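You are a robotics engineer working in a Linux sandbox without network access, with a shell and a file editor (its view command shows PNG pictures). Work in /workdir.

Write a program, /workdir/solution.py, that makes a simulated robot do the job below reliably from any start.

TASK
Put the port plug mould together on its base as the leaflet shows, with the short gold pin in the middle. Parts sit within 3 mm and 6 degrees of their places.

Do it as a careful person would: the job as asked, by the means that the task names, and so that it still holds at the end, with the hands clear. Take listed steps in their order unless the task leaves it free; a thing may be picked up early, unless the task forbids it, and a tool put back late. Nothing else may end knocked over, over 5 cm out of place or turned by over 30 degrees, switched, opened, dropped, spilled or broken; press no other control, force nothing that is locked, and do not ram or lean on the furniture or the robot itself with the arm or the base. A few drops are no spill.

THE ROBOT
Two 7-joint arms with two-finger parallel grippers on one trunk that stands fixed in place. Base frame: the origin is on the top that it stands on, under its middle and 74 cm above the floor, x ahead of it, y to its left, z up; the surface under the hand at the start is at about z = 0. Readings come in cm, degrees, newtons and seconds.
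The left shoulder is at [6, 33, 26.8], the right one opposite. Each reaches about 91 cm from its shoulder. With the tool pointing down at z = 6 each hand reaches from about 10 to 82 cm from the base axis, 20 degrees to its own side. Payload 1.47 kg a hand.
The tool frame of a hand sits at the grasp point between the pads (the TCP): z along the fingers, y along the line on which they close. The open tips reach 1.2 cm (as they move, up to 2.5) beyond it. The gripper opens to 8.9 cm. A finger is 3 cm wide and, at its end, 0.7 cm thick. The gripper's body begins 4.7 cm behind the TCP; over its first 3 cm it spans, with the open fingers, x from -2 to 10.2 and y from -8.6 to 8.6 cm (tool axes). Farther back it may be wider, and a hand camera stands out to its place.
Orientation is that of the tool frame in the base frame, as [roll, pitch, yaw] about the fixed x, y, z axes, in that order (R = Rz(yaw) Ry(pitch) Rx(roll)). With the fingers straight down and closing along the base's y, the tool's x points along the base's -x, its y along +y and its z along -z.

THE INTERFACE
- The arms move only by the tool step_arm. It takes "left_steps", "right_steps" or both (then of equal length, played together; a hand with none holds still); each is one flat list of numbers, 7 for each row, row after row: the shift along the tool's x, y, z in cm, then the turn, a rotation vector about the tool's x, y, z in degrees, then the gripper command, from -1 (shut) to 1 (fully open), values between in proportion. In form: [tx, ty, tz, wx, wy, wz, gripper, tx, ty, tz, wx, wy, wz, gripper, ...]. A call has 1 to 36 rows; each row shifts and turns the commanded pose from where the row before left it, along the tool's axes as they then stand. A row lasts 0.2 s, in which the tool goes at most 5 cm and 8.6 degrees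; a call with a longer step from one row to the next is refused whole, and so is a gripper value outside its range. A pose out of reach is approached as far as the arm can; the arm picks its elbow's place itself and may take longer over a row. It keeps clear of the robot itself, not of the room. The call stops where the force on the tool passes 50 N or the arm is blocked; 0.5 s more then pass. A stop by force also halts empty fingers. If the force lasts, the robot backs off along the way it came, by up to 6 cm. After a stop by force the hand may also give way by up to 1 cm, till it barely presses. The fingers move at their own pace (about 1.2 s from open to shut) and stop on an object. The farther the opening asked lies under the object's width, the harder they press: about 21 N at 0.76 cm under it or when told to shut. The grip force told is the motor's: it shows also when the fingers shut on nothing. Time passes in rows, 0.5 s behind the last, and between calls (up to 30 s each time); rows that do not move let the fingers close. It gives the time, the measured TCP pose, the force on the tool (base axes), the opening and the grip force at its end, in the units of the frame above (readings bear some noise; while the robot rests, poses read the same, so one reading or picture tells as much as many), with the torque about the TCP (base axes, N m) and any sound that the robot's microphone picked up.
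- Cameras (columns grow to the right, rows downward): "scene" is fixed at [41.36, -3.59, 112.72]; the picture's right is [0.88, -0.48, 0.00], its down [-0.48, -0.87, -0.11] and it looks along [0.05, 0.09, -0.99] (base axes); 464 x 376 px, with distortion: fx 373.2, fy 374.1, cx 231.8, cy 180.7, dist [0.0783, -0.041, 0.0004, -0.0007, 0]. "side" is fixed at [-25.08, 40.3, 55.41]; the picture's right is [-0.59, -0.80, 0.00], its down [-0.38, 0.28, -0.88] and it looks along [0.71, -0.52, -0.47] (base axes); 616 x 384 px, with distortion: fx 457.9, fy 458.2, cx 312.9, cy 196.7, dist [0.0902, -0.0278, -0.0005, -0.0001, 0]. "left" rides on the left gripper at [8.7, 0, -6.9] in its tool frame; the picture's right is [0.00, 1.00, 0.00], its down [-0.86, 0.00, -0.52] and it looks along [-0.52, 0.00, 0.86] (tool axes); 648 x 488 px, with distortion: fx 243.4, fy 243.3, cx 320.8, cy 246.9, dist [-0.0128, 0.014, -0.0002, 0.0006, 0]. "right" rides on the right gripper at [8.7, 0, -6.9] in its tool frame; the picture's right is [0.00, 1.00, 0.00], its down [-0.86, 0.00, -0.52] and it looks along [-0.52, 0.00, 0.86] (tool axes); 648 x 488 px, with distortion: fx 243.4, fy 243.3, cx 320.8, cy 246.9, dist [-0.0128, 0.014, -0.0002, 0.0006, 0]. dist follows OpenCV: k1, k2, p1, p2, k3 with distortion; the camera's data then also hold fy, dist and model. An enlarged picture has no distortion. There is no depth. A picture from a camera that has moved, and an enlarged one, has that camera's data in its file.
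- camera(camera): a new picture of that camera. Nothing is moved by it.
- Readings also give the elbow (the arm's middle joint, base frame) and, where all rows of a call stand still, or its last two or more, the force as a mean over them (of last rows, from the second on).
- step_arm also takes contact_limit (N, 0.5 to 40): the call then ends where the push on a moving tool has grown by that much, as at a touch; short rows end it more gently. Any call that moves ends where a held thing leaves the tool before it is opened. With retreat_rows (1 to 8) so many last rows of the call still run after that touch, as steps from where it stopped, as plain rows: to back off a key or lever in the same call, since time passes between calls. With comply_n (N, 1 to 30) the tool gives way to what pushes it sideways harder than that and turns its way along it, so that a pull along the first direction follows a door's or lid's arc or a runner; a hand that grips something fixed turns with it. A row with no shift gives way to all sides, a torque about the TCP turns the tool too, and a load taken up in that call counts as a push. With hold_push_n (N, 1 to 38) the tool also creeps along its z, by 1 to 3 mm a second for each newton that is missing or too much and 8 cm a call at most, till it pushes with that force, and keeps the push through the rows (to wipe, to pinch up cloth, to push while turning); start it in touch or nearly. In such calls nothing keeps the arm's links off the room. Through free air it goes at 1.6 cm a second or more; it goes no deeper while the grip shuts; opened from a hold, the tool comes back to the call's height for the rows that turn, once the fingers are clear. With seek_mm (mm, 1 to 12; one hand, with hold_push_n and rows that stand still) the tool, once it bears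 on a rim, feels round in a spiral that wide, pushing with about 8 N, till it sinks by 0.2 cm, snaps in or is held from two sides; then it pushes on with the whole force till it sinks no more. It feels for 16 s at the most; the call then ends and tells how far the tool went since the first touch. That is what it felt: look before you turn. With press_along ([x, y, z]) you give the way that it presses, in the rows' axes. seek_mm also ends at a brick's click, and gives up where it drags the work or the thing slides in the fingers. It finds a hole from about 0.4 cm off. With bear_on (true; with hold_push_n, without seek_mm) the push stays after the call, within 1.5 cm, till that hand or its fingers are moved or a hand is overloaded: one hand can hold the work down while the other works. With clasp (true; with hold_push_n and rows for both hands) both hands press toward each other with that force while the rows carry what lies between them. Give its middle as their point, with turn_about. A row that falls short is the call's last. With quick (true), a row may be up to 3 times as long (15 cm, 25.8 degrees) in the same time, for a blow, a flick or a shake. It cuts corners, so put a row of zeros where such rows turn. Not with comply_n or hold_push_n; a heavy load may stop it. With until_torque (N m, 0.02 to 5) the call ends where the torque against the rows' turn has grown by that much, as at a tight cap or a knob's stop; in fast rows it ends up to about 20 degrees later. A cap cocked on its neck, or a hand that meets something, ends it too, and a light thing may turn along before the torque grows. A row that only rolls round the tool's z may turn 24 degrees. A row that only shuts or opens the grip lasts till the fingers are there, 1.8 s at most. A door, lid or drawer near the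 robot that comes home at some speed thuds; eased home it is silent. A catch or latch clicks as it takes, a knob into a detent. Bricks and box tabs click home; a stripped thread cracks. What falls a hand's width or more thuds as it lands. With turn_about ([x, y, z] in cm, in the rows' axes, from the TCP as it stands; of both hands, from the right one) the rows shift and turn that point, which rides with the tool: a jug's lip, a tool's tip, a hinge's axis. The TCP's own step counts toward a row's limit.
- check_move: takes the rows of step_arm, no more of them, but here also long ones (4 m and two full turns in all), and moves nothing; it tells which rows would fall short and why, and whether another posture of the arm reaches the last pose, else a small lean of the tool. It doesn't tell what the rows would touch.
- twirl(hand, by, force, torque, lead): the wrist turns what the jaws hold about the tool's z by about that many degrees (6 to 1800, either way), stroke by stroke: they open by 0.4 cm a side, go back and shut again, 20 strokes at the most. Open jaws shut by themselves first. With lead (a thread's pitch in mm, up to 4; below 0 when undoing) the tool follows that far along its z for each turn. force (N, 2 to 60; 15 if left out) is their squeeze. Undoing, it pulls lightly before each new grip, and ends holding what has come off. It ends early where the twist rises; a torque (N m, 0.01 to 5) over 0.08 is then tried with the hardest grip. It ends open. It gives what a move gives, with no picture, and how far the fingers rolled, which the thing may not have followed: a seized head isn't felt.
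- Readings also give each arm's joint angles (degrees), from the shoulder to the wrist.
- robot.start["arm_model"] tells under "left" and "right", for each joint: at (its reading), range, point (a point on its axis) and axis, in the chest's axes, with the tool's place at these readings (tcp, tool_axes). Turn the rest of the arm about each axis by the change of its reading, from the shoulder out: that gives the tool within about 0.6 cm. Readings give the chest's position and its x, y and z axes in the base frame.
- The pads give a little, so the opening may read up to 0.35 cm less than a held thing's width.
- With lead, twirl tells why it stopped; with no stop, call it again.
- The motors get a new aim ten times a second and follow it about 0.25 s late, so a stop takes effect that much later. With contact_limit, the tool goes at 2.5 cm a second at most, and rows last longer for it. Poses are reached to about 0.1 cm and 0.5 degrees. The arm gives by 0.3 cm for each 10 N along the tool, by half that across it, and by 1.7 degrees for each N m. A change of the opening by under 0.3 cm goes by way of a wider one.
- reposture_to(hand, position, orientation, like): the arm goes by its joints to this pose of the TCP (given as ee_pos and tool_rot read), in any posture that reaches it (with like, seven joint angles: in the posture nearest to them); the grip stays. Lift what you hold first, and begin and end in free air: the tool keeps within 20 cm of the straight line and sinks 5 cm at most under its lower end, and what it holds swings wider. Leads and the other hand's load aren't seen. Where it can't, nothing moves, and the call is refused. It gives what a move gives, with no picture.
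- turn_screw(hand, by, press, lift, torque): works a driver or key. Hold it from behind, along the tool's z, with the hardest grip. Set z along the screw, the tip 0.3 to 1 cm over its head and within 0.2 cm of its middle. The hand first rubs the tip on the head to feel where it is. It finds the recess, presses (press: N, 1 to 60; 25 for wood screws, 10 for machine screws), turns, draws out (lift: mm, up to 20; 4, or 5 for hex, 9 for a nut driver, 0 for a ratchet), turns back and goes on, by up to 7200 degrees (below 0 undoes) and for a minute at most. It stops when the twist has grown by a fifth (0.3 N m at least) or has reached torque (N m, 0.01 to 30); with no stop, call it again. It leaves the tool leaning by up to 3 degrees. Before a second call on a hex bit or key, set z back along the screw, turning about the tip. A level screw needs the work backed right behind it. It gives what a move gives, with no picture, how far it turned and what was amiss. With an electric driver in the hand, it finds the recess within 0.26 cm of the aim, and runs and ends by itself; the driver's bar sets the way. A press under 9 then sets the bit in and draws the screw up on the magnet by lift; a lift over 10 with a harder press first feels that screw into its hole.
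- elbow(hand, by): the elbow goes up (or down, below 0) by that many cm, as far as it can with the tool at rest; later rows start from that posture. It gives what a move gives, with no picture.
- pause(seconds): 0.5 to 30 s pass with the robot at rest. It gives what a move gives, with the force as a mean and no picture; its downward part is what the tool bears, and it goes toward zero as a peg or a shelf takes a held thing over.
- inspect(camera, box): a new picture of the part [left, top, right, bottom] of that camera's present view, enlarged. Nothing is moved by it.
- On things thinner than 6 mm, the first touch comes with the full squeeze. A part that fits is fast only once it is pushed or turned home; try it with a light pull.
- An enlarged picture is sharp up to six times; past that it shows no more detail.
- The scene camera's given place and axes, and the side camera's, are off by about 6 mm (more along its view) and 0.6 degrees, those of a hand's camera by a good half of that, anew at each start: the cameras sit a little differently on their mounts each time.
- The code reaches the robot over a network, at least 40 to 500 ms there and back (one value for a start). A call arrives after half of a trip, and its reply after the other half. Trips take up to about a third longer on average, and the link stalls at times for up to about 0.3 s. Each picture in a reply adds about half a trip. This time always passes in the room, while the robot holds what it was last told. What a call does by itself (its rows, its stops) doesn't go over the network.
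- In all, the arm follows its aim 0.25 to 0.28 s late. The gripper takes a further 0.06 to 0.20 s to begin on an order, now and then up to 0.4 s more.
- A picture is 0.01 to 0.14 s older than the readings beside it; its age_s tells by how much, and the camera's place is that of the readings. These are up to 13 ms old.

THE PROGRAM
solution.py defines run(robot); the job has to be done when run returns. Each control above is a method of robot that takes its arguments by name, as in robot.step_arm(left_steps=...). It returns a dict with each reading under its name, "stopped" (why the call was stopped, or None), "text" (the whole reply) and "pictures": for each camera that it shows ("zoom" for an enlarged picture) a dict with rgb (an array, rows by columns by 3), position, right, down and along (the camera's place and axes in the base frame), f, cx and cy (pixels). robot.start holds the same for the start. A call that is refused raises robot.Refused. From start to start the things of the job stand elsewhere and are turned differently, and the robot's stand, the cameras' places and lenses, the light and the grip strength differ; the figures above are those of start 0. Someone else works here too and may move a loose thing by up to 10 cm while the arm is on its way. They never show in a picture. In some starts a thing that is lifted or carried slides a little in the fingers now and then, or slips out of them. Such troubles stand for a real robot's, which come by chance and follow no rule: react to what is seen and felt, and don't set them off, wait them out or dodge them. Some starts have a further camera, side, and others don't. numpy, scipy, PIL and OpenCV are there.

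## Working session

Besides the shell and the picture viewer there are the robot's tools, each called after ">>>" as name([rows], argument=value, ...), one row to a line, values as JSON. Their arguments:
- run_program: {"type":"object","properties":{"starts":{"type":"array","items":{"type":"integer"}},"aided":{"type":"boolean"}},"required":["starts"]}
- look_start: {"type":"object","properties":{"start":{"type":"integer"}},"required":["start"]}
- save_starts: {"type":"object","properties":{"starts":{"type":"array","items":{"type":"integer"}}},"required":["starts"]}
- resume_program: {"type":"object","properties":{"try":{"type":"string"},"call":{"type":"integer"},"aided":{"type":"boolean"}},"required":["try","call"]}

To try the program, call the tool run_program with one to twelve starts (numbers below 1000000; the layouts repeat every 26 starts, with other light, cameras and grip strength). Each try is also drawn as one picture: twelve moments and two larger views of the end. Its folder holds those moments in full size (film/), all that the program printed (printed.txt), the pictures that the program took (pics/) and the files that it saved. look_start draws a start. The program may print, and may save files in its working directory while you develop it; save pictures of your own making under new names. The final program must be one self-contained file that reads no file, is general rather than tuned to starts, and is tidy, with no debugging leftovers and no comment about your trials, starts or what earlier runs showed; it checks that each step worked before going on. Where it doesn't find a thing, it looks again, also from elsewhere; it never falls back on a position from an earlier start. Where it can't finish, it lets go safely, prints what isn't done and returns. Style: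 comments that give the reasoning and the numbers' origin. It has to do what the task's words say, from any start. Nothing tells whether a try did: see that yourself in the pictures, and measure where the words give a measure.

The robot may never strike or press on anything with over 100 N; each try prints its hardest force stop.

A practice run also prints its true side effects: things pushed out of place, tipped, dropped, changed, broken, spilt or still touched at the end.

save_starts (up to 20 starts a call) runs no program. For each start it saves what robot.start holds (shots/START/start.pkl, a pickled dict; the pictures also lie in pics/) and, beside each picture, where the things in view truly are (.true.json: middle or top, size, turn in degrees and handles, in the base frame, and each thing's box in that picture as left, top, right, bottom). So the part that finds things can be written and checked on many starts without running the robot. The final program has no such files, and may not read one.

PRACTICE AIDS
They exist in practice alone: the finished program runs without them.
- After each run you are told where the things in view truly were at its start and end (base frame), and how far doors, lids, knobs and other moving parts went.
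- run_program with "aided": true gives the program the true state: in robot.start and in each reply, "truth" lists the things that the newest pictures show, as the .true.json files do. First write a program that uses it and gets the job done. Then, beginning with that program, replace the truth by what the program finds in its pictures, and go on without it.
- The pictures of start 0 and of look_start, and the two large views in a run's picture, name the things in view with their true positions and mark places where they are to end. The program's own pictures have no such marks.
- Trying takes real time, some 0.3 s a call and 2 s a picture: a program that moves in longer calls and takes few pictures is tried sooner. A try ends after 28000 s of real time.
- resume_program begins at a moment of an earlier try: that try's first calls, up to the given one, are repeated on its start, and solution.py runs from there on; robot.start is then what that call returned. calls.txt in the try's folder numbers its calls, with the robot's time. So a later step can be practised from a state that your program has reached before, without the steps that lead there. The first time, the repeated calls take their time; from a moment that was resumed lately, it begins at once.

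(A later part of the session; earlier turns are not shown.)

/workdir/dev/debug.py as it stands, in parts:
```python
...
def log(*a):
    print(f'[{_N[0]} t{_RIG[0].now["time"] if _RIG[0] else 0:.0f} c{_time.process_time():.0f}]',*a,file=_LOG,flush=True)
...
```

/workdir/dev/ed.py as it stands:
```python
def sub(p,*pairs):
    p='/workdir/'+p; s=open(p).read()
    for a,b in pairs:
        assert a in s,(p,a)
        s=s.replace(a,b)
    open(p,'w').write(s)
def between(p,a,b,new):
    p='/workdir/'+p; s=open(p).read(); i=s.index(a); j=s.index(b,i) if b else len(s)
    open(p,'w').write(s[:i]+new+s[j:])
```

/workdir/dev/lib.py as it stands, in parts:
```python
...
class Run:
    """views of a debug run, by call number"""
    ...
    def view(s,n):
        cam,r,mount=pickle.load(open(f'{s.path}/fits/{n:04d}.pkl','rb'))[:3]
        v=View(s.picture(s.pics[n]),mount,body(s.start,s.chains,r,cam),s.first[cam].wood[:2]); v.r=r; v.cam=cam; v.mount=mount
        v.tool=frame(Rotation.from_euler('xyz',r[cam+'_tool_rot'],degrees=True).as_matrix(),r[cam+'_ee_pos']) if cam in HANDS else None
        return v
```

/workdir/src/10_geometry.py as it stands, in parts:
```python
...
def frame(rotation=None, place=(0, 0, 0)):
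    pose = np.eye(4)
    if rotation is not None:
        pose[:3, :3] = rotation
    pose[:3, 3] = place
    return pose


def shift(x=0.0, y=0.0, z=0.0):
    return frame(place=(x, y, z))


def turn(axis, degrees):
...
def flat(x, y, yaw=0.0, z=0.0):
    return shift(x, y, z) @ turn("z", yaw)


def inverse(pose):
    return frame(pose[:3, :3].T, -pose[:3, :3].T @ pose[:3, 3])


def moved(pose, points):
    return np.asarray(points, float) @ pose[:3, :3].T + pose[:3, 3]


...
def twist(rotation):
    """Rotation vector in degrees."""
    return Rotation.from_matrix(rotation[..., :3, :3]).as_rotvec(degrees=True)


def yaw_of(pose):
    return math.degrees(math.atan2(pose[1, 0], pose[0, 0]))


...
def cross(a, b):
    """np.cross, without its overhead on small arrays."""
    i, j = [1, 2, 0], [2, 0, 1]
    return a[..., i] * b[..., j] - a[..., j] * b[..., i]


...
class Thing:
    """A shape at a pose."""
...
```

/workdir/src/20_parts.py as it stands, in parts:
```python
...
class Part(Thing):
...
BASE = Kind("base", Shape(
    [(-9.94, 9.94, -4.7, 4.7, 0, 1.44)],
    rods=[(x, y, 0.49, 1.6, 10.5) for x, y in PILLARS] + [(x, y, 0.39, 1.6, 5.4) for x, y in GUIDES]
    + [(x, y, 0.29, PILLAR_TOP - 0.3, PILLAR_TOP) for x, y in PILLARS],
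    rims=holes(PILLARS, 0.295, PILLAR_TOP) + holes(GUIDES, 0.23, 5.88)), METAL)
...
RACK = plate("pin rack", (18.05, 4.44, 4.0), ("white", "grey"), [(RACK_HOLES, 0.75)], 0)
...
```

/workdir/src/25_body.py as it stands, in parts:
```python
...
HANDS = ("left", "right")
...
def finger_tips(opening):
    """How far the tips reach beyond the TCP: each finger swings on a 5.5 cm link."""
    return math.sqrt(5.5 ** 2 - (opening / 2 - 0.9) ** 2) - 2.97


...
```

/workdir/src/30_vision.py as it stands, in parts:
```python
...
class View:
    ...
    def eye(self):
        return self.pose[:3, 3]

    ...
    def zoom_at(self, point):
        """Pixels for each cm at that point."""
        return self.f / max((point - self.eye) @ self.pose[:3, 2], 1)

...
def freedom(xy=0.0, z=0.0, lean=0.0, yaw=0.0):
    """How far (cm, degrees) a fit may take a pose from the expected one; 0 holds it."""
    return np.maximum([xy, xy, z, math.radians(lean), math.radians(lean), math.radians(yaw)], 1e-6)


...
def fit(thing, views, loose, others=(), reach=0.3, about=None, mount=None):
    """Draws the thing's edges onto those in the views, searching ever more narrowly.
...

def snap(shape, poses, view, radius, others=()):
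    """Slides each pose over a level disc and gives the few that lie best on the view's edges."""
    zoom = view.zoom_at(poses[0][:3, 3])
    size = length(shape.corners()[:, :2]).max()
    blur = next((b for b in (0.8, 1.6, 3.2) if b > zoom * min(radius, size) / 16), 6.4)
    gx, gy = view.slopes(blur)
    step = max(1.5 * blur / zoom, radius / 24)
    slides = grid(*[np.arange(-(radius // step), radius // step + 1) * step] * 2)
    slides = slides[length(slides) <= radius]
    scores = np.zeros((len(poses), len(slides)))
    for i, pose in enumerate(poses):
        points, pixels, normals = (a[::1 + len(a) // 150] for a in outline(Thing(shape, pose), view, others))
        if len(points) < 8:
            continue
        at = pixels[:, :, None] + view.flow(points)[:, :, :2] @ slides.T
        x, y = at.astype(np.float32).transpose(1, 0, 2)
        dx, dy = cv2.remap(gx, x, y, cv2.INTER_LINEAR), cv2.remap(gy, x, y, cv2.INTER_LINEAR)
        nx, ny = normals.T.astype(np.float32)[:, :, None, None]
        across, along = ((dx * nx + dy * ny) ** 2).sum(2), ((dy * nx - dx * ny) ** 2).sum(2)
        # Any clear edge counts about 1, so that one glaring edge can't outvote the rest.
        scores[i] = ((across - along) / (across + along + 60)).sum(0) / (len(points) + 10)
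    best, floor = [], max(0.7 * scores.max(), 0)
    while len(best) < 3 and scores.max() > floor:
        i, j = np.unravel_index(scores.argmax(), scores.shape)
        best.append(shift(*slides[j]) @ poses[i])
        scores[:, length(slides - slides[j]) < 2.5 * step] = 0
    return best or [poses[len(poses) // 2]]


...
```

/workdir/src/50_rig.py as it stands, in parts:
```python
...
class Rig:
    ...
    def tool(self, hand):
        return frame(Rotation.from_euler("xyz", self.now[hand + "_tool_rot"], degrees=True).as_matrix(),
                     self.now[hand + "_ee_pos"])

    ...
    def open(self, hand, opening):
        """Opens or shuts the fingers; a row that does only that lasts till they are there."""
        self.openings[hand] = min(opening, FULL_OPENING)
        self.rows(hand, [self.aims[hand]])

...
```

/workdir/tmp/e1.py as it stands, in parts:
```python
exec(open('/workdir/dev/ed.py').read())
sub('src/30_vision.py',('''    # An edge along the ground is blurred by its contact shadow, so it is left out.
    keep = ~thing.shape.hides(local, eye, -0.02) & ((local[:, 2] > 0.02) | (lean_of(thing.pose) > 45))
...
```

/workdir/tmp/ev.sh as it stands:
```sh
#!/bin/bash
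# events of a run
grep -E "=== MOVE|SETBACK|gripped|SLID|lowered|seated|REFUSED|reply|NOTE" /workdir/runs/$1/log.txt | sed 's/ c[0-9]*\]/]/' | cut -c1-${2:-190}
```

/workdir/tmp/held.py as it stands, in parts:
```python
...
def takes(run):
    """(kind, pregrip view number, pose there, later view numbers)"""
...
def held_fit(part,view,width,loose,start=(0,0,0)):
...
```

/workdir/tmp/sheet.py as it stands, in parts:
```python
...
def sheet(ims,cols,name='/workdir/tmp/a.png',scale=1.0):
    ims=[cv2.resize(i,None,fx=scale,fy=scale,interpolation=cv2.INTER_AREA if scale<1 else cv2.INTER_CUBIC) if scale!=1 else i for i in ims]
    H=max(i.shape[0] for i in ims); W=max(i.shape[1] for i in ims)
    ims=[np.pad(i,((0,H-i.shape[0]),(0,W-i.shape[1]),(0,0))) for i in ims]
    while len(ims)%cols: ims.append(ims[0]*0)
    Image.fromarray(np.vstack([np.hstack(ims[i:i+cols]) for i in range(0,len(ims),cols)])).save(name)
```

```bash
cd /workdir; export OMP_NUM_THREADS=1; cat > tmp/t34.py <<'EOF'
exec(open('/workdir/tmp/held.py').read())
for s in (0,9,16,18,20,10):
    r=Run(f'014_start{s}'); L={h:[] for h in HANDS}
    for n,f in r.pics.items():
        cam,rd,mount=pickle.load(open(f'{r.path}/fits/{n:04d}.pkl','rb'))[:3]
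        if cam not in HANDS: continue
        p=json.load(open(f[:-3]+'json'))
        told=frame(Rotation.from_matrix(np.column_stack([p["right"], p["down"], p["along"]])).as_matrix(), p["position"])
        T=frame(Rotation.from_euler('xyz',rd[cam+'_tool_rot'],degrees=True).as_matrix(),rd[cam+'_ee_pos'])
        L[cam].append((T,told,n))
    for h in HANDS:
        # told position = T*lens + world offset
        A=np.vstack([np.hstack([T[:3,:3],np.eye(3)]) for T,t,n in L[h]]); b=np.concatenate([t[:3,3]-T[:3,3] for T,t,n in L[h]])
        x=np.linalg.lstsq(A,b,rcond=1e-3)[0]; res=(b-A@x).reshape(-1,3)
        d=np.array([t[:3,3]-moved(T,(8.7,0,-6.9)) for T,t,n in L[h]])
        print(s,h,len(d),'lens',x[:3],'world',x[3:],'res',res.std(0),'| nominal lens: mean',d.mean(0),'sd',d.std(0))
        if s==0 and h=='left':
            for (T,t,n),e in list(zip(L[h],d))[::7]: print('    ',n,T[:3,3].round(0),round(yaw_of(T)),e.round(2), twist(t@inverse(T@frame(Rotation.from_rotvec([-24.4,-24.4,87.58],degrees=True).as_matrix()))).round(2))
EOF
python3 tmp/t34.py
```

```text
0 left 168 lens [ 8.671  0.028 -6.936] world [ 0.049  0.113 -0.045] res [0.032 0.038 0.028] | nominal lens: mean [ 0.03   0.092 -0.01 ] sd [0.044 0.038 0.029]
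     18 [46. -4. 20.] -127 [ 0.07  0.12 -0.03] [0.08 0.07 0.07]
     31 [53. 17. 31.] 80 [0.09 0.13 0.01] [ 0.15  0.16 -0.13]
     38 [53. 17. 31.] 80 [0.11 0.13 0.01] [ 0.19  0.16 -0.16]
     45 [53. 17. 31.] 80 [0.12 0.13 0.01] [ 0.19  0.16 -0.16]
     52 [53. 17. 31.] 80 [0.12 0.13 0.01] [ 0.19  0.16 -0.16]
     60 [46. 12. 24.] 23 [ 0.03  0.07 -0.02] [ 0.07 -0.02 -0.06]
     75 [83. 24. 17.] 0 [0.08 0.36 0.13] [ 0.13 -0.03  0.09]
     138 [ 27. -12.  12.] -51 [ 0.04  0.08 -0.  ] [0.04 0.03 0.03]
     177 [49.  1.  9.] 0 [-0.01  0.07 -0.02] [ 0.02  0.03 -0.01]
     206 [ 32. -13.  22.] -20 [ 0.04  0.1  -0.01] [0.04 0.03 0.01]
     235 [ 23. -12.  13.] -35 [ 0.    0.11 -0.02] [ 0.11 -0.    0.04]
     274 [48.  1. 10.] 0 [ 0.01  0.08 -0.02] [ 0.01 -0.04  0.03]
     324 [63. 24. 17.] -28 [0.04 0.06 0.02] [ 0.08 -0.03  0.07]
     348 [50.  1. 17.] 0 [-0.    0.08 -0.04] [0.04 0.03 0.01]
     363 [53.  1. 18.] 0 [ 0.01  0.07 -0.01] [ 0.07 -0.02 -0.05]
     419 [32.  3. 18.] -45 [ 0.03  0.12 -0.01] [0.05 0.03 0.06]
     434 [46.  1. 10.] 0 [ 0.02  0.08 -0.01] [ 0.05 -0.04  0.05]
     458 [56.  1. 20.] 0 [0.03 0.05 0.01] [ 0.12 -0.03 -0.01]
     480 [ 25. -29.   5.] 126 [0.06 0.04 0.  ] [ 0.06  0.04 -0.02]
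     593 [69.  5. 17.] 6 [-0.11  0.11 -0.04] [ 0.06  0.03 -0.03]
     617 [50.  1. 17.] 0 [-0.01  0.07 -0.05] [ 0.03  0.03 -0.02]
     634 [50.  1. 16.] 0 [ 0.    0.08 -0.03] [ 0.1   0.02 -0.  ]
     661 [31.  8. 21.] 30 [ 0.03  0.05 -0.01] [ 0.05 -0.01  0.01]
     683 [41. 16.  4.] 45 [ 0.01  0.06 -0.  ] [ 0.07  0.01 -0.  ]
0 right 49 lens [ 8.674  0.003 -6.935] world [-0.049 -0.04  -0.018] res [0.019 0.022 0.025] | nominal lens: mean [-0.068 -0.052  0.015] sd [0.023 0.025 0.025]
9 left 164 lens [ 8.622 -0.006 -6.877] world [0.092 0.078 0.006] res [0.031 0.046 0.027] | nominal lens: mean [ 0.034  0.062 -0.016] sd [0.037 0.066 0.028]
9 right 6 lens [ 8.686  0.013 -6.891] world [-0.039 -0.055  0.022] res [0.025 0.038 0.018] | nominal lens: mean [-0.041 -0.063  0.015] sd [0.031 0.037 0.018]
16 left 194 lens [ 8.659  0.005 -6.964] world [ 0.086  0.054 -0.07 ] res [0.036 0.034 0.034] | nominal lens: mean [ 0.086  0.055 -0.004] sd [0.044 0.044 0.035]
16 right 5 lens [ 8.636 -0.    -6.949] world [-0.042 -0.002 -0.029] res [0.019 0.02  0.017] | nominal lens: mean [-0.054 -0.029  0.019] sd [0.038 0.052 0.013]
18 left 423 lens [ 8.673 -0.003 -6.929] world [ 0.1   -0.065 -0.05 ] res [0.034 0.042 0.037] | nominal lens: mean [ 0.096 -0.063 -0.021] sd [0.039 0.045 0.037]
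18 right 5 lens [ 8.663 -0.009 -6.978] world [-0.015  0.082 -0.027] res [0.02  0.013 0.03 ] | nominal lens: mean [-0.031  0.068  0.049] sd [0.039 0.019 0.029]
20 left 344 lens [ 8.672 -0.006 -6.941] world [ 0.019 -0.124 -0.06 ] res [0.037 0.037 0.032] | nominal lens: mean [ 0.004 -0.13  -0.018] sd [0.04  0.039 0.032]
20 right 5 lens [ 8.647  0.002 -6.96 ] world [ 0.025  0.067 -0.046] res [0.017 0.008 0.033] | nominal lens: mean [0.014 0.045 0.013] sd [0.04  0.024 0.04 ]
10 left 422 lens [ 8.658 -0.018 -6.923] world [ 0.067 -0.076 -0.035] res [0.036 0.042 0.036] | nominal lens: mean [ 0.052 -0.057 -0.01 ] sd [0.044 0.052 0.033]
10 right 29 lens [ 8.671  0.003 -6.924] world [-0.027  0.052 -0.006] res [0.025 0.022 0.03 ] | nominal lens: mean [-0.036  0.039  0.021] sd [0.027 0.026 0.032]
```

```bash
cd /workdir; export OMP_NUM_THREADS=1; cat > tmp/t35.py <<'EOF'
exec(open('/workdir/tmp/held.py').read())
LENS=frame(Rotation.from_rotvec([-24.4,-24.4,87.58],degrees=True).as_matrix(),(8.7,0,-6.9))
for s in (0,9,16,18,20,10):
    r=Run(f'014_start{s}'); cal={}
    for l in open(r.path+'/log.txt'):
        m=re.match(r'\[(\d+) .*?\] fit base (\[\d+, .*?\]) \(([-\d.]+),([-\d.]+),([-\d.]+) yaw([-\d.]+)',l)
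        if m: cal[m[2]]=flat(float(m[3]),float(m[4]),float(m[6]))
    tk=takes(r)
    for ns,base in cal.items():
        for mode in ('told','read'):
            vs=[r.view(n) for n in eval(ns)]; mount=np.eye(4)
            for v in vs:
                if mode=='read': v.told=v.tool@LENS
                v.pose=v.told@mount
            b=Thing(BASE.shape,base)
            for reach in (1.0,0.2):
                f=fit(b,vs,freedom(xy=1,z=0.05,yaw=2),(),reach,mount=mount); b.pose=f.pose
            each=np.array([(fit(b,[v],freedom(xy=0.3,z=0.3,yaw=1),(),0.2).pose-b.pose)[:3,3] for v in vs])
            ys=[]
            for k,n0,pose,later in tk:
                if k.round or len(ys)>2: continue
                v0,v=r.view(n0),r.view(later[0])
                if v.cam!=vs[0].cam: continue
                hold=inverse(v0.tool)@pose
                v.told=v.tool@LENS; v.pose=v.told@mount; hold[1,3]=0
                ff,pads=held_fit(Part(k,v.tool@hold),v,k.width,(0.3,0.3,0.3,1,1.5,0.7))
                h=inverse(v.tool)@ff.pose; ys.append((round(h[1,3],2),round(math.degrees(h[1,2]),1),round(math.degrees(h[1,0]),1)))
            print(s,vs[0].cam,mode,f'share {f.share:.3f}','base',b.pose[:3,3],'mount',mount[:3,3],twist(mount),'scatter',each.std(0),'held y',np.array(ys).tolist())
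EOF
python3 tmp/t35.py
```

```text
0 right told share 0.797 base [49.444  0.501  0.114] mount [ 0.001  0.286 -0.382] [-0.163 -0.253  0.446] scatter [0.017 0.048 0.063] held y [[0.03, -0.1, -0.1], [0.03, -0.1, -0.2]]
0 right read share 0.807 base [49.506  0.52   0.075] mount [-0.149  0.315 -0.37 ] [-0.143  0.067  0.066] scatter [0.017 0.031 0.07 ] held y [[-0.03, -0.1, 0.3], [-0.03, -0.2, 0.3]]
0 left told share 0.813 base [49.547  0.641  0.045] mount [-0.239  0.273  0.639] [-0.278  0.213 -0.07 ] scatter [0.011 0.022 0.054] held y [[-0.01, -0.0, 0.1], [-0.02, -0.1, 0.0], [-0.01, -0.1, 0.0]]
0 left read share 0.810 base [49.487  0.509  0.075] mount [-0.18   0.249  0.65 ] [-0.405  0.131  0.063] scatter [0.023 0.018 0.072] held y [[0.02, -0.0, -0.0], [0.02, -0.1, -0.1], [0.03, -0.2, -0.0]]
9 right told share 0.758 base [39.499  0.528  0.095] mount [-0.244  0.088  0.419] [-0.449  0.105 -0.113] scatter [0.052 0.032 0.073] held y []
9 right read share 0.734 base [39.516  0.544  0.067] mount [-0.314  0.153  0.421] [-0.327  0.204 -0.442] scatter [0.042 0.022 0.054] held y []
9 left told share 0.808 base [39.609  0.674  0.046] mount [-0.396  0.26   0.259] [ 0.174  0.231 -0.039] scatter [0.021 0.031 0.068] held y [[-0.03, 0.1, 0.4], [-0.04, 0.2, 0.1]]
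9 left read share 0.825 base [39.487  0.507  0.083] mount [-0.31   0.205  0.26 ] [-0.037  0.028  0.18 ] scatter [0.032 0.028 0.072] held y [[-0.0, 0.2, 0.2], [-0.01, 0.3, -0.1]]
16 right told share 0.768 base [34.608 14.139  0.081] mount [-0.321  0.016  0.32 ] [0.462 0.087 0.002] scatter [0.013 0.008 0.054] held y []
16 right read share 0.768 base [34.668 14.133  0.091] mount [-0.313  0.077  0.321] [0.465 0.073 0.021] scatter [0.012 0.013 0.073] held y []
16 left told share 0.817 base [34.737 14.225  0.049] mount [ 0.018  0.247 -0.805] [ 0.249 -0.209  0.275] scatter [0.022 0.031 0.071] held y [[0.02, -0.2, -0.2], [0.02, -0.1, -0.1]]
16 left read share 0.766 base [34.648 14.143  0.049] mount [-0.043  0.327 -0.746] [ 0.352 -0.12  -0.048] scatter [0.025 0.057 0.071] held y [[-0.0, -0.1, 0.1], [-0.0, -0.0, 0.2]]
18 right told share 0.743 base [34.602 14.266  0.054] mount [-0.05  -0.403 -0.079] [-0.236  0.443  0.355] scatter [0.013 0.04  0.054] held y []
18 right read share 0.735 base [34.622 14.129  0.047] mount [-0.177 -0.312 -0.117] [-0.161  0.709 -0.261] scatter [0.032 0.012 0.055] held y []
18 left told share 0.799 base [34.727 14.104  0.027] mount [ 0.093 -0.02   0.364] [0.19  0.493 0.097] scatter [0.026 0.023 0.061] held y [[-0.06, -0.2, 0.1], [-0.07, 0.2, -0.2]]
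18 left read share 0.806 base [34.649 14.152  0.086] mount [0.214 0.005 0.345] [0.126 0.268 0.334] scatter [0.023 0.022 0.041] held y [[0.01, -0.2, -0.2], [-0.0, 0.2, -0.3]]
20 right told share 0.754 base [34.652 14.183  0.044] mount [-0.071 -0.023 -0.406] [ 0.193  0.001 -0.308] scatter [0.008 0.01  0.069] held y []
20 right read share 0.766 base [34.642 14.157  0.063] mount [-0.096 -0.012 -0.396] [ 0.093 -0.056 -0.109] scatter [0.009 0.025 0.066] held y []
20 left told share 0.796 base [34.633 14.02  -0.01 ] mount [0.07  0.164 0.126] [-0.063  0.339 -0.103] scatter [0.016 0.03  0.088] held y [[0.05, -0.0, -0.1]]
20 left read share 0.820 base [34.641 14.137  0.122] mount [0.052 0.166 0.066] [-0.226  0.305  0.017] scatter [0.028 0.019 0.044] held y [[0.02, -0.1, -0.2]]
10 right told share 0.793 base [49.449  0.554  0.06 ] mount [-0.342  0.436  0.206] [0.536 0.14  0.127] scatter [0.01  0.032 0.063] held y [[-0.06, -0.0, -0.0], [-0.06, 0.2, -0.0]]
10 right read share 0.800 base [49.547  0.514  0.114] mount [-0.292  0.406  0.126] [ 0.341  0.086 -0.019] scatter [0.029 0.037 0.065] held y [[-0.02, 0.1, 0.1], [-0.02, 0.3, 0.1]]
10 left told share 0.802 base [49.554  0.461 -0.027] mount [ 0.28  -0.124 -0.617] [0.207 0.094 0.103] scatter [0.022 0.014 0.084] held y []
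10 left read share 0.660 base [49.504  0.494 -0.085] mount [ 0.524 -0.189 -0.516] [ 0.145 -0.355  0.475] scatter [0.054 0.045 0.13 ] held y []
```

```bash
cd /workdir; export OMP_NUM_THREADS=1; grep -l "not in the fingers" runs/*/log.txt; for f in $(grep -l "not in the fingers" runs/*/log.txt); do echo == $f; grep -v "\] fit" $f | grep -B6 -m1 "not in the fingers" | cut -c1-220; done; tmp/ev.sh 014_start9 170 | head -40; grep "hold \[" runs/014_start9/log.txt | head -30
```

```text
runs/012_start16/log.txt
runs/014_start16/log.txt
== runs/012_start16/log.txt
[258 t398 c25] lowered retainer plate (-0.77,1.44,9.04 yaw0.4 lean1.6) left 6.32 True
[259 t398 c26] hold [-0.03  0.01 -0.26] [ 0.07 -0.18  0.02] 0.80 SLID
[260 t401 c26] CAUGHT [0.  0.1]
[261 t401 c26]   reply {'the left tool went since the first touch': [-0.72, -0.4, 0.04]}
[261 t408 c26] rows l n3 {'hold_push_n': 8, 'seek_mm': 3, 'press_along': [-0.0034906514152237347, -0.019197325442300833, 0.9998096209021794]} (35.85,13.38,10.92 yaw47.4 lean2.1) off [ 0.15 -0.63 -0.09] [-0.26 -1.    1.99
[262 t411 c26] rows l n23 {'contact_limit': 14} (35.36,13.69,8.15 yaw47.5 lean1.1) off [-0.49  0.31  4.12] [0.53 0.87 0.11] F [-3.8, 3.5, -0.4] w 1.84 q [ 27  -8   7 153   1  33  80] stopped in row 10 (left hand): the he
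[262 t411 c26] SETBACK the retainer plate is not in the fingers
== runs/014_start16/log.txt
[514 t638 c38] rows l n1  (36.58,12.54,11.72 yaw44.9 lean6.1) off [ 0.55 -0.66  0.11] [-0.5  -0.98 -0.12] F [1.2, -0.3, -1.1] w 5.65 q [ 34 -10   3 149  -8  40  87] the hand fell short
[515 t640 c38] rows l n14 {'contact_limit': 12} (36.55,12.62,11.07 yaw44.8 lean6.0) off [ 0.52 -0.58  5.93] [-0.29 -0.77 -0.19] F [-0.5, 0.0, -1.9] w 5.65 q [ 33 -10   3 149  -8  39  87] stopped in row 4 (left hand): the
[516 t641 c38] lowered retainer plate (-0.06,2.49,8.56 yaw-0.4 lean1.8) off [ 1.81 -1.74] left 5.68 of 6.4 True [ 1.   1.6 -0.2]
[516 t641 c38] CAUGHT
[517 t642 c38] rows l n1  (36.55,12.71,11.45 yaw44.7 lean5.5) off [-0.02  0.06  0.08] [ 0.06  0.29 -0.19] F [-0.5, 0.2, -1.6] w 5.65 q [ 33 -10   3 148  -8  41  86] 
[518 t644 c38] rows l n13 {'contact_limit': 12} (36.56,12.75,7.53 yaw45.0 lean5.7) off [-0.01  0.1   2.39] [0.48 0.57 0.16] F [-2.5, 1.8, 0.0] w 2.89 q [ 32  -3   3 150 -10  34  89] stopped in row 10 (left hand): the hel
[518 t644 c38] SETBACK the retainer plate is not in the fingers
[70 t61] === MOVE ejector plate left (79.93,0.94,-0.10 yaw121.0 lean0.0) tool (79.87,1.04,2.88 yaw-59.0 lean30.0) put
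[79 t81] gripped ejector plate 5.59 21.9 [ 0.03  0.   -0.07]
[95 t108] === MOVE ejector plate left (51.82,26.79,0.00 yaw-179.7 lean0.2) tool (51.81,26.79,2.41 yaw0.3 lean0.2) seat
[105 t125] gripped ejector plate 5.6 21.7 [-0.19  0.   -0.01]
[118 t143] lowered ejector plate (0.08,0.12,5.38 yaw-0.2 lean0.4) off [-0.07 -0.1 ] left 3.77 of 4.3 False [-1.5 -1.6 -1. ]
[120 t147] lowered ejector plate (0.08,0.23,1.54 yaw-0.0 lean0.4) off [-0.05 -0.17] left -0.07 of 4.3 False [0.3 0.1 3.7]
[124 t152] seated ejector plate [-0.08  0.04 -0.1 ] 0.9491525423728814 177 1.0
[124 t152] === MOVE gold pin left (21.29,-12.07,2.37 yaw-2.1 lean0.0) tool (21.29,-12.07,8.81 yaw-32.1 lean0.0) seat
[134 t167] gripped gold pin 0.77 21.7 [-0.03  0.    0.01]
[139 t173] hold [0.11 0.05 0.84] [-0.1   0.91  0.01] 0.65 SLID
[139 t173] SETBACK the gold pin has slid, so the fingers' way must be checked again
[144 t182] hold [-0.12  0.07 -0.04] [-0.18 -1.16 -0.  ] 0.87 SLID
[150 t190] lowered gold pin (-0.13,0.14,2.44 yaw-0.3 lean0.3) off [ 0.05 -0.09] left 0.14 of 0.4 False [-1.7 -0.5  3.5]
[154 t194] seated gold pin [-0.02 -0.03  0.  ] 0.8904109589041096 73 1.0
[154 t194] === MOVE ejector pin left (25.76,-12.26,2.37 yaw-2.1 lean0.0) tool (25.76,-12.26,10.01 yaw-17.1 lean0.0) seat
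[163 t208] gripped ejector pin 0.82 21.9 [-0.09  0.    0.01]
[166 t213] hold [-0.16  0.09  0.34] [-0.16  2.05 -0.06] 0.92 SLID
[176 t229] lowered ejector pin (-2.08,0.06,2.48 yaw-0.3 lean0.2) off [ 0.01 -0.07] left 0.19 of 0.4 False [-0.6  1.6  3.2]
[179 t232] lowered ejector pin (-2.11,0.11,2.48 yaw-0.3 lean0.2) off [ 0.04 -0.12] left 0.19 of 0.4 False [-0.3  0.5  5.9]
[182 t236] lowered ejector pin (-2.12,0.07,2.48 yaw-0.3 lean0.2) off [ 0.06 -0.08] left 0.19 of 0.4 False [0.7 0.9 2.9]
[185 t240] lowered ejector pin (-2.04,0.09,2.46 yaw-0.3 lean0.2) off [-0.02 -0.09] left 0.17 of 0.4 False [0.1 0.5 5.2]
[189 t245] seated ejector pin [-0.01  0.03  0.  ] 0.4411764705882353 68 0.5064935
[191 t248] seated ejector pin [-0.05  0.02 -0.  ] 0.21621621621621623 74 0.6666667
[193 t251] seated ejector pin [-0.04  0.02 -0.  ] 0.21311475409836064 61 0.49253732
[193 t251] === MOVE ejector pin left (16.76,-11.91,2.37 yaw-2.1 lean0.0) tool (16.76,-11.91,10.01 yaw-47.1 lean0.0) seat
[209 t269] gripped ejector pin 0.81 21.9 [-0.02  0.    0.  ]
[212 t273] hold [0.19 0.06 0.55] [-0.1   0.69  0.02] 0.97 SLID
[217 t284] SETBACK stopped in row 1 (left hand): the force on the tool changed by as much as was asked; the commanded pose now lies on the row's line, as far along as the
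[225 t297] SETBACK stopped in row 1 (left hand): the force on the tool changed by as much as was asked; the commanded pose now lies on the row's line, as far along as the
[233 t310] SETBACK stopped in row 1 (left hand): the force on the tool changed by as much as was asked; the commanded pose now lies on the row's line, as far along as the
[252 t335] === MOVE ejector pin left (53.48,28.97,0.00 yaw-140.1 lean0.2) tool (53.50,28.95,7.41 yaw39.9 lean0.2) seat
[266 t350] gripped ejector pin 0.78 22.0 [-0.19  0.   -0.01]
[274 t365] SETBACK stopped in row 1 (left hand): the force on the tool changed by as much as was asked; the commanded pose now lies on the row's line, as far along as the
[282 t378] SETBACK stopped in row 1 (left hand): the force on the tool changed by as much as was asked; the commanded pose now lies on the row's line, as far along as the
[290 t391] SETBACK stopped in row 1 (left hand): the force on the tool changed by as much as was asked; the commanded pose now lies on the row's line, as far along as the
[310 t418] === MOVE ejector pin left (53.65,28.98,0.00 yaw-140.2 lean0.2) tool (53.62,28.97,7.41 yaw39.8 lean0.2) seat
[324 t433] gripped ejector pin 0.81 22.1 [-0.17  0.   -0.06]
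[332 t448] SETBACK stopped in row 1 (left hand): the force on the tool changed by as much as was asked; the commanded pose now lies on the row's line, as far along as the
[340 t461] SETBACK stopped in row 1 (left hand): the force on the tool changed by as much as was asked; the commanded pose now lies on the row's line, as far along as the
[348 t474] SETBACK stopped in row 1 (left hand): the force on the tool changed by as much as was asked; the commanded pose now lies on the row's line, as far along as the
[82 t85 c13] hold [0.01 0.04 0.  ] [ 0.    0.01 -0.08] 0.88 
[86 t92 c13] hold [0.01 0.01 0.  ] [ 0.02  0.01 -0.08] 0.96 
[89 t99 c13] hold [0. 0. 0.] [ 0.02  0.01 -0.05] 0.97 
[108 t130 c14] hold [0.01 0.04 0.  ] [-0.01  0.   -0.07] 0.98 
[110 t132 c14] hold [-0.    0.01  0.  ] [ 0.01 -0.01 -0.06] 0.98 
[112 t136 c14] hold [-0.  0.  0.] [ 0.01 -0.   -0.03] 0.96 
[114 t138 c14] hold [-0.  0.  0.] [ 0.   -0.   -0.02] 0.97 
[137 t171 c16] hold [0.   0.01 0.  ] [-0.01  0.   -0.  ] 0.30 
[139 t173 c17] hold [0.11 0.05 0.84] [-0.1   0.91  0.01] 0.65 SLID
[142 t176 c17] hold [-0.    0.01 -0.  ] [-0.01  0.    0.  ] 0.72 
[144 t182 c18] hold [-0.12  0.07 -0.04] [-0.18 -1.16 -0.  ] 0.87 SLID
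[146 t184 c18] hold [-0.    0.01 -0.  ] [-0.02  0.   -0.  ] 0.89 
[166 t213 c21] hold [-0.16  0.09  0.34] [-0.16  2.05 -0.06] 0.92 SLID
[168 t216 c21] hold [-0.  0. -0.] [ 0. -0. -0.] 0.81 
[170 t222 c21] hold [0. 0. 0.] [-0.  0. -0.] 0.92 
[172 t223 c21] hold [ 0. -0.  0.] [ 0.01 -0.   -0.  ] 0.82 
[212 t273 c25] hold [0.19 0.06 0.55] [-0.1   0.69  0.02] 0.97 SLID
[214 t276 c25] hold [0.   0.01 0.  ] [-0.01 -0.    0.  ] 0.85 
[216 t282 c25] hold [0. 0. 0.] [ 0. -0. -0.] 0.92 
[222 t290 c26] hold [-0.   -0.02 -0.  ] [ 0.03 -0.   -0.  ] 0.79 
[224 t295 c26] hold [ 0.   -0.01  0.  ] [ 0.02 -0.   -0.  ] 0.85 
[230 t302 c26] hold [-0. -0. -0.] [ 0.01 -0.01 -0.  ] 0.85 
[232 t308 c26] hold [-0.   -0.01  0.  ] [ 0.02 -0.   -0.  ] 0.92 
[238 t316 c26] hold [ 0.   -0.01  0.  ] [ 0.02  0.   -0.  ] 0.93 
[246 t325 c27] hold [0. 0. 0.] [ 0.01  0.   -0.  ] 0.94 
[269 t355 c29] hold [ 0.    0.04 -0.  ] [-0.04  0.01 -0.  ] 1.00 
[271 t357 c29] hold [-0.    0.01 -0.  ] [-0.02 -0.   -0.  ] 0.79 
[273 t363 c29] hold [0.   0.01 0.  ] [-0.01  0.01 -0.  ] 0.90 
[279 t371 c29] hold [-0.  0. -0.] [ 0. -0.  0.] 0.76 
[281 t376 c29] hold [ 0. -0.  0.] [ 0.01  0.01 -0.  ] 0.85 
```

```bash
cd /workdir; export OMP_NUM_THREADS=1; python3 - <<'EOF'
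exec(open('/workdir/tmp/held.py').read())
r=Run('014_start9')
sheet([r.view(n).rgb for n in (82,108,133,137,139,162,166,168,208,212,269,327)],4,scale=0.62)
EOF
```

```text
(no output)
```

View /workdir/tmp/a.png

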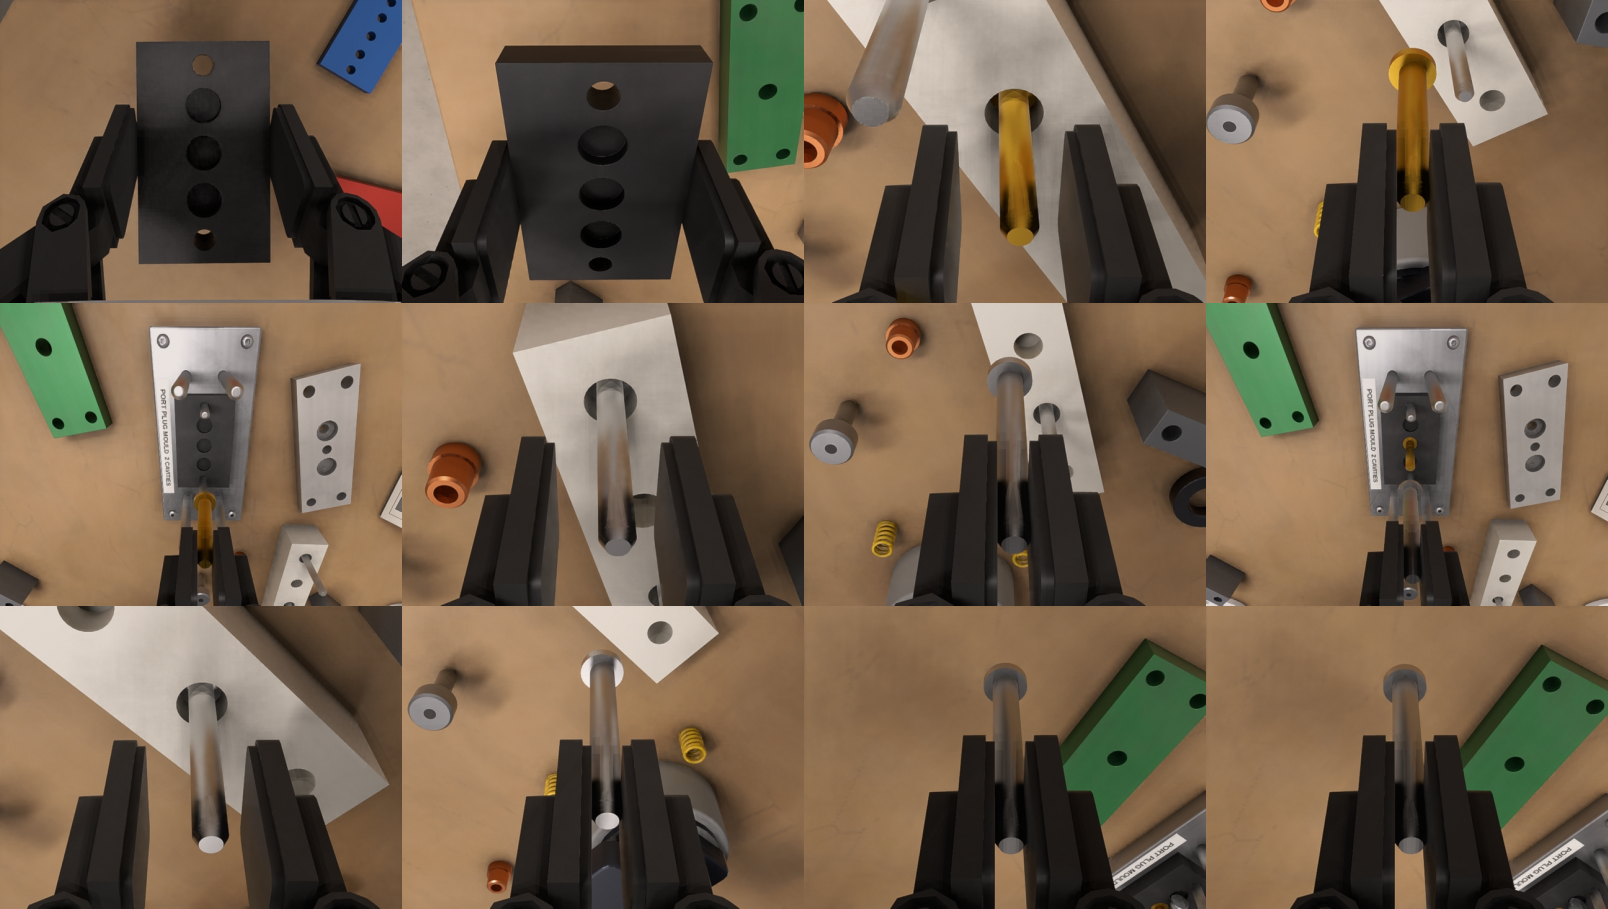

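```bash
cd /workdir; export OMP_NUM_THREADS=1; cat > tmp/e2.py <<'EOF'
exec(open('/workdir/dev/ed.py').read())
sub('src/30_vision.py',('''def snap(shape''','''def fit_held(part, view, tool, others=()):
    """Where a held part is: most likely as it was, or else slid down between the pads and perhaps swung.

    One picture tells little of how far off a small part is, so the fit must not shift it along the pads.
    """
    along, across = cross(tool[:3, 1], np.array([0, 0, 1.0])), tool[:3, 1]
    pads = frame(Rotation.from_matrix(np.column_stack([along, across, cross(along, across)])).as_matrix(),
                 moved(tool, (0, 0, finger_tips(part.kind.width) - part.kind.bite / 2)))
    still = fit(part, [view], np.array([0.03, 0.06, 0.06, 0.01, 0.025, 0.012]), others, 0.2, pads)
    if still.share > 0.9:
        return still
    slid = max((fit(Thing(part.shape, pads @ shift(z=-drop) @ turn("y", swing) @ inverse(pads) @ part.pose),
                    [view], np.array([0.04, 0.06, 0.2, 0.01, 0.06, 0.012]), others, 0.2, pads)
                for drop in (0, 0.3, 0.6, 0.9, 1.2) for swing in ((0,) if still.share > 0.7 else (0, -6, 6, -12, 12))),
               key=lambda found: found.share)
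    return slid if slid.share > max(still.share + 0.12, 0.55) else still


def snap(shape'''))
EOF
python3 tmp/e2.py
cat > tmp/t36.py <<'EOF'
exec(open('/workdir/tmp/held.py').read())
LENS=frame(Rotation.from_rotvec([-24.4,-24.4,87.58],degrees=True).as_matrix(),(8.7,0,-6.9))
def rv(r,n):
    v=r.view(n); v.told=v.tool@LENS; v.pose=v.told@v.mount; return v
for s in sys.argv[1:]:
    r=Run(f'014_start{s}')
    for k,n0,pose,ns in takes(r):
        v=rv(r,n0); pose=fit(Thing(k.shape,pose),[v],freedom(xy=0.2,yaw=0.5),[Thing(RACK.shape,flat(*pose[:2,3]))]*(pose[2,3]>2)).pose
        hold=inverse(v.tool)@pose; hold[1,3]=0; h0=hold.copy(); out=[]; t=time.time()
        for n in ns[:9]:
            v=rv(r,n); part=Part(k,v.tool@hold)
            if v.zoom_at(part.middle)<38 and k.round: continue
            f=fit_held(part,v,v.tool); hold=inverse(v.tool)@f.pose
            d=(hold-h0)[:3,3]; out.append(f'{n}:({d[0]:+.2f} {d[1]:+.2f} {d[2]:+.2f} p{twist(hold@inverse(h0))[1]:+.1f} s{f.share:.2f})')
        print(s,k.name[:12].ljust(12),' '.join(out))
EOF
python3 tmp/t36.py 0 9 10 16 18 20
```

```text
Traceback (most recent call last):
  File "/workdir/tmp/t36.py", line 8, in <module>
    v=rv(r,n0); pose=fit(Thing(k.shape,pose),[v],freedom(xy=0.2,yaw=0.5),[Thing(RACK.shape,flat(*pose[:2,3]))]*(pose[2,3]>2)).pose
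                                                                         ~~~~~~~~~~~~~~~~~~~~~~~~~~~~~~~~~~~~~^^~~~~~~~~~~~~
TypeError: can't multiply sequence by non-int of type 'numpy.bool'
```

```bash
cd /workdir; export OMP_NUM_THREADS=1; sed -i 's/\*(pose\[2,3\]>2)/*int(pose[2,3]>2)/' tmp/t36.py; python3 tmp/t36.py 0 9 10 16 18 20
```

```text
0 cover plate  72:(-0.01 -0.01 +0.00 p-0.0 s0.89) 74:(+0.01 -0.02 -0.02 p+0.2 s0.96) 78:(+0.01 -0.02 -0.02 p+0.1 s0.93)
0 ejector plat 114:(-0.01 +0.03 +0.01 p-0.1 s0.99) 116:(-0.01 +0.03 +0.02 p-0.1 s0.97) 118:(-0.02 +0.03 +0.02 p-0.1 s0.92) 120:(-0.02 +0.03 +0.03 p-0.1 s0.84)
0 gold pin     144:(-0.04 +0.01 -0.00 p-0.5 s0.99) 148:(-0.04 -0.00 -0.00 p-0.5 s0.96) 150:(-0.04 -0.00 -0.00 p-0.5 s0.96) 164:(-0.08 -0.04 -0.00 p-0.9 s1.00) 177:(-0.14 -0.04 -0.01 p-1.6 s1.00)
0 ejector pin  206:(+0.01 +0.02 +0.00 p+0.1 s0.97) 210:(+0.01 +0.01 +0.00 p+0.1 s0.91) 212:(+0.02 +0.01 +0.00 p+0.2 s0.77)
0 ejector pin  241:(+0.02 +0.02 +0.00 p+0.2 s0.95) 261:(+0.00 -0.02 +0.01 p-0.0 s0.65) 274:(-0.14 -0.03 +0.01 p-1.3 s0.64) 287:(-0.15 -0.03 +0.02 p-1.4 s0.57)
0 retainer pla 332:(-0.01 -0.02 -0.01 p+0.0 s1.00) 334:(-0.02 -0.02 -0.01 p+0.0 s0.99) 336:(-0.01 -0.02 -0.00 p+0.0 s0.99) 338:(-0.01 -0.02 -0.00 p+0.0 s1.00)
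0 spring       361:(-0.01 -0.01 -0.01 p-0.4 s0.84) 363:(-0.01 -0.00 -0.01 p-0.5 s0.74) 402:(-0.01 -0.00 -0.03 p-0.4 s0.68)
0 spring       428:(+0.01 -0.00 +0.04 p+0.1 s0.93)
0 spacer block 456:(+0.01 -0.01 +0.01 p+0.1 s1.00) 458:(+0.00 -0.01 +0.01 p-0.0 s1.00) 460:(+0.00 -0.01 +0.01 p-0.0 s0.99) 462:(+0.00 -0.01 +0.01 p-0.0 s0.97)
0 spacer block 484:(-0.00 -0.02 +0.03 p-0.2 s1.00) 486:(+0.01 -0.02 +0.01 p+0.1 s1.00) 488:(+0.01 -0.02 +0.01 p+0.2 s1.00) 490:(+0.01 -0.02 +0.01 p+0.2 s1.00)
0 core plate   513:(-0.02 +0.03 +0.09 p+0.1 s0.99) 515:(-0.03 +0.03 +0.10 p-0.0 s0.97) 517:(-0.03 +0.03 +0.10 p-0.0 s0.97) 519:(-0.04 +0.03 +0.10 p-0.0 s0.98)
0 core insert  542:(+0.01 +0.02 -0.00 p+0.1 s1.00) 546:(+0.01 +0.02 -0.01 p+0.3 s0.94) 548:(+0.01 +0.02 -0.01 p+0.3 s0.89)
0 core insert  572:(+0.00 +0.01 -0.02 p+0.0 s0.89)
0 cavity plate 601:(+0.02 -0.02 -0.01 p+0.1 s0.97) 603:(+0.02 -0.02 -0.01 p+0.1 s0.98) 605:(+0.02 -0.02 -0.01 p+0.1 s0.98) 607:(+0.02 -0.02 -0.01 p+0.1 s0.97)
0 cover plate  629:(+0.01 -0.02 +0.00 p+0.3 s0.95) 632:(+0.02 -0.03 +0.01 p+0.4 s0.96) 634:(+0.02 -0.02 +0.01 p+0.4 s0.96) 636:(+0.02 -0.02 +0.01 p+0.4 s0.96)
0 sprue bush   661:(-0.12 +0.03 +0.04 p-1.3 s0.98)
0 locating rin 689:(+0.01 -0.02 +0.02 p+0.7 s0.91) 693:(+0.00 -0.02 +0.03 p+0.8 s0.94) 695:(+0.00 -0.02 +0.03 p+0.8 s0.99)
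9 ejector plat 82:(-0.01 -0.03 +0.02 p+0.2 s0.98) 86:(-0.02 -0.04 +0.04 p+0.0 s0.99) 89:(-0.02 -0.04 +0.04 p-0.1 s0.97)
9 ejector plat 108:(+0.02 -0.04 +0.00 p-0.3 s0.99) 110:(+0.03 -0.04 -0.01 p-0.3 s1.00) 112:(+0.03 -0.04 -0.01 p-0.2 s0.96) 114:(+0.03 -0.04 -0.01 p-0.2 s0.93)
9 gold pin     137:(-0.07 +0.07 +0.89 p-0.7 s0.88) 144:(-0.07 +0.06 +0.89 p-0.7 s0.78) 146:(-0.06 +0.06 +0.88 p-0.6 s0.84)
9 ejector pin  166:(-0.00 -0.01 -0.00 p-0.0 s0.97) 170:(+0.00 -0.01 -0.00 p+0.0 s0.87) 172:(+0.01 -0.01 -0.00 p+0.1 s0.73)
9 ejector pin  212:(+0.08 -0.04 +0.66 p+0.7 s0.98) 216:(+0.08 -0.04 +0.66 p+0.7 s0.90) 224:(+0.08 -0.08 +0.66 p+0.7 s0.83) 232:(+0.07 -0.09 +0.66 p+0.6 s0.90) 238:(+0.08 -0.10 +0.66 p+0.7 s0.99) 246:(+0.09 -0.09 +0.66 p+0.8 s0.93)
9 ejector pin  269:(-0.00 -0.03 -0.01 p+0.0 s0.99) 273:(+0.01 -0.04 -0.01 p+0.1 s0.84) 281:(+0.01 -0.04 -0.01 p+0.1 s0.86) 289:(+0.01 -0.04 -0.02 p+0.2 s0.86) 295:(+0.01 -0.04 -0.01 p+0.1 s0.99) 304:(+0.01 -0.04 -0.01 p+0.2 s0.90)
9 ejector pin  327:(-0.02 -0.06 -0.00 p-0.2 s0.97) 331:(-0.01 -0.05 -0.01 p-0.1 s0.88) 339:(-0.01 -0.04 -0.00 p-0.1 s0.84) 347:(-0.02 -0.04 -0.00 p-0.2 s0.84) 354:(+0.01 -0.04 +0.11 p+0.1 s0.99) 362:(+0.02 -0.04 +0.12 p+0.2 s0.90)
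10 ejector plat 74:(+0.00 -0.06 +0.05 p+0.2 s1.00) 83:(-0.00 -0.06 +0.07 p+0.2 s1.00) 88:(-0.01 -0.06 +0.07 p+0.2 s1.00)
10 ejector plat 106:(-0.00 -0.06 +0.00 p-0.0 s0.98) 108:(-0.01 -0.06 +0.01 p-0.0 s0.98) 110:(-0.01 -0.07 +0.01 p-0.0 s0.96) 112:(-0.01 -0.07 +0.01 p-0.0 s0.90) 131:(-0.01 -0.07 +0.01 p-0.0 s0.92) 148:(-0.01 -0.06 +0.01 p+0.1 s0.92) 169:(-0.01 -0.07 +0.01 p+0.1 s0.89)
10 gold pin     194:(-0.09 -0.04 -0.01 p-1.0 s0.96) 198:(-0.09 -0.04 -0.01 p-1.0 s0.86) 200:(-0.09 -0.04 -0.01 p-1.0 s0.82) 219:(-0.10 -0.05 -0.01 p-1.1 s0.96) 236:(-0.11 -0.05 -0.01 p-1.2 s0.97) 257:(-0.12 -0.06 -0.01 p-1.3 s0.96)
16 ejector plat 96:(-0.01 +0.02 +0.01 p+0.1 s0.97) 98:(-0.02 +0.03 +0.32 p-0.1 s0.89) 101:(-0.03 +0.03 +0.33 p-0.1 s0.87) 103:(-0.03 +0.03 +0.34 p-0.0 s0.86) 105:(-0.04 +0.03 +0.35 p+0.0 s0.80) 124:(-0.04 +0.02 +0.35 p-0.1 s0.86) 141:(-0.04 +0.02 +0.34 p-0.2 s0.84) 162:(-0.03 +0.02 +0.35 p-0.2 s0.88)
16 gold pin     188:(-0.05 -0.00 -0.00 p-0.6 s0.99) 195:(-0.07 +0.01 +0.00 p-0.8 s0.93) 197:(-0.07 +0.01 +0.01 p-0.8 s0.87) 216:(-0.03 +0.04 +0.00 p-0.3 s0.97) 233:(-0.00 +0.04 -0.01 p+0.0 s0.97) 254:(-0.09 +0.03 -0.01 p-0.9 s0.91)
16 ejector pin  278:(-0.02 +0.01 +0.13 p-0.1 s0.99)
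16 ejector pin  306:(+0.01 +0.02 +0.00 p+0.1 s0.95) 310:(+0.04 +0.02 +0.01 p+0.4 s0.75) 312:(+0.03 +0.02 +0.01 p+0.2 s0.72)
16 retainer pla 332:(-0.01 +0.02 +0.44 p+0.0 s1.00) 334:(-0.01 +0.02 +0.45 p+0.0 s0.95) 336:(-0.01 +0.02 +0.45 p-0.0 s0.97) 338:(-0.01 +0.02 +0.45 p-0.0 s1.00) 357:(-0.01 +0.02 +0.44 p-0.1 s0.99) 378:(-0.01 +0.02 +0.42 p+0.1 s0.99) 391:(-0.04 +0.02 +0.32 p-0.7 s0.87) 404:(-0.05 +0.03 +0.30 p-0.7 s0.26) 417:(-0.05 +0.04 +0.29 p-0.8 s0.21)
18 ejector plat 80:(+0.01 -0.05 -0.00 p-0.1 s1.00) 82:(+0.01 -0.06 -0.00 p-0.1 s1.00) 84:(+0.01 -0.06 +0.00 p-0.1 s0.95) 86:(+0.01 -0.05 +0.00 p-0.1 s0.92)
18 gold pin     119:(-0.06 -0.06 -0.00 p-0.7 s0.99) 126:(-0.07 -0.06 -0.00 p-0.8 s0.86) 128:(-0.07 -0.06 -0.00 p-0.8 s0.87)
18 spacer block 403:(+0.01 -0.06 -0.01 p+0.1 s0.97) 405:(+0.01 -0.07 -0.02 p+0.1 s1.00) 423:(+0.02 -0.07 -0.02 p+0.2 s1.00)
20 ejector plat 86:(-0.01 +0.05 +0.03 p+0.0 s1.00) 88:(-0.02 +0.05 +0.05 p-0.1 s0.99) 90:(-0.03 +0.05 +0.05 p-0.1 s0.96) 92:(-0.03 +0.06 +0.05 p-0.1 s0.90) 111:(-0.03 +0.05 +0.06 p+0.0 s0.90) 128:(-0.03 +0.05 +0.06 p+0.1 s0.89) 149:(-0.04 +0.05 +0.03 p+0.1 s0.91)
20 gold pin     179:(-0.06 +0.04 -0.01 p-0.7 s0.92) 183:(-0.07 +0.04 -0.01 p-0.8 s0.89) 185:(-0.07 +0.05 -0.01 p-0.7 s0.92) 204:(-0.09 +0.04 -0.02 p-1.0 s0.97) 221:(-0.11 +0.04 -0.02 p-1.2 s0.96) 242:(-0.22 +0.05 -0.21 p-2.5 s0.94) 256:(-0.22 +0.05 -0.21 p-2.6 s0.97) 269:(-0.23 +0.04 -0.22 p-2.6 s0.97)
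20 gold pin     434:(-0.04 +0.05 +0.01 p-0.5 s0.95) 438:(-0.05 +0.05 +0.01 p-0.6 s0.85) 440:(-0.05 +0.05 +0.02 p-0.6 s0.90) 454:(-0.07 +0.04 +0.02 p-0.9 s0.99) 467:(-0.09 +0.04 +0.01 p-1.1 s0.99) 480:(-0.11 +0.04 +0.01 p-1.3 s0.99) 494:(-0.11 +0.05 -0.00 p-1.3 s0.92)
20 ejector pin  559:(+0.01 +0.03 +0.01 p+0.0 s0.92) 563:(+0.00 +0.04 +0.01 p-0.0 s0.97) 565:(+0.02 +0.04 +0.01 p+0.1 s0.83)
20 ejector pin  591:(-0.03 +0.02 -0.01 p-0.3 s0.93) 595:(-0.03 +0.03 -0.02 p-0.2 s0.95) 597:(-0.02 +0.03 -0.02 p-0.1 s0.82) 611:(-0.02 +0.02 -0.03 p-0.1 s0.71) 624:(-0.04 +0.02 -0.04 p-0.3 s0.65) 637:(-0.04 +0.02 -0.06 p-0.2 s0.66) 651:(-0.06 +0.04 -0.06 p-0.4 s0.89)
20 ejector pin  806:(-0.01 +0.03 -0.00 p-0.1 s0.93) 810:(-0.01 +0.04 -0.01 p-0.1 s0.88) 812:(+0.01 +0.05 -0.01 p+0.1 s0.82) 826:(-0.03 +0.04 -0.01 p-0.3 s0.81)
```

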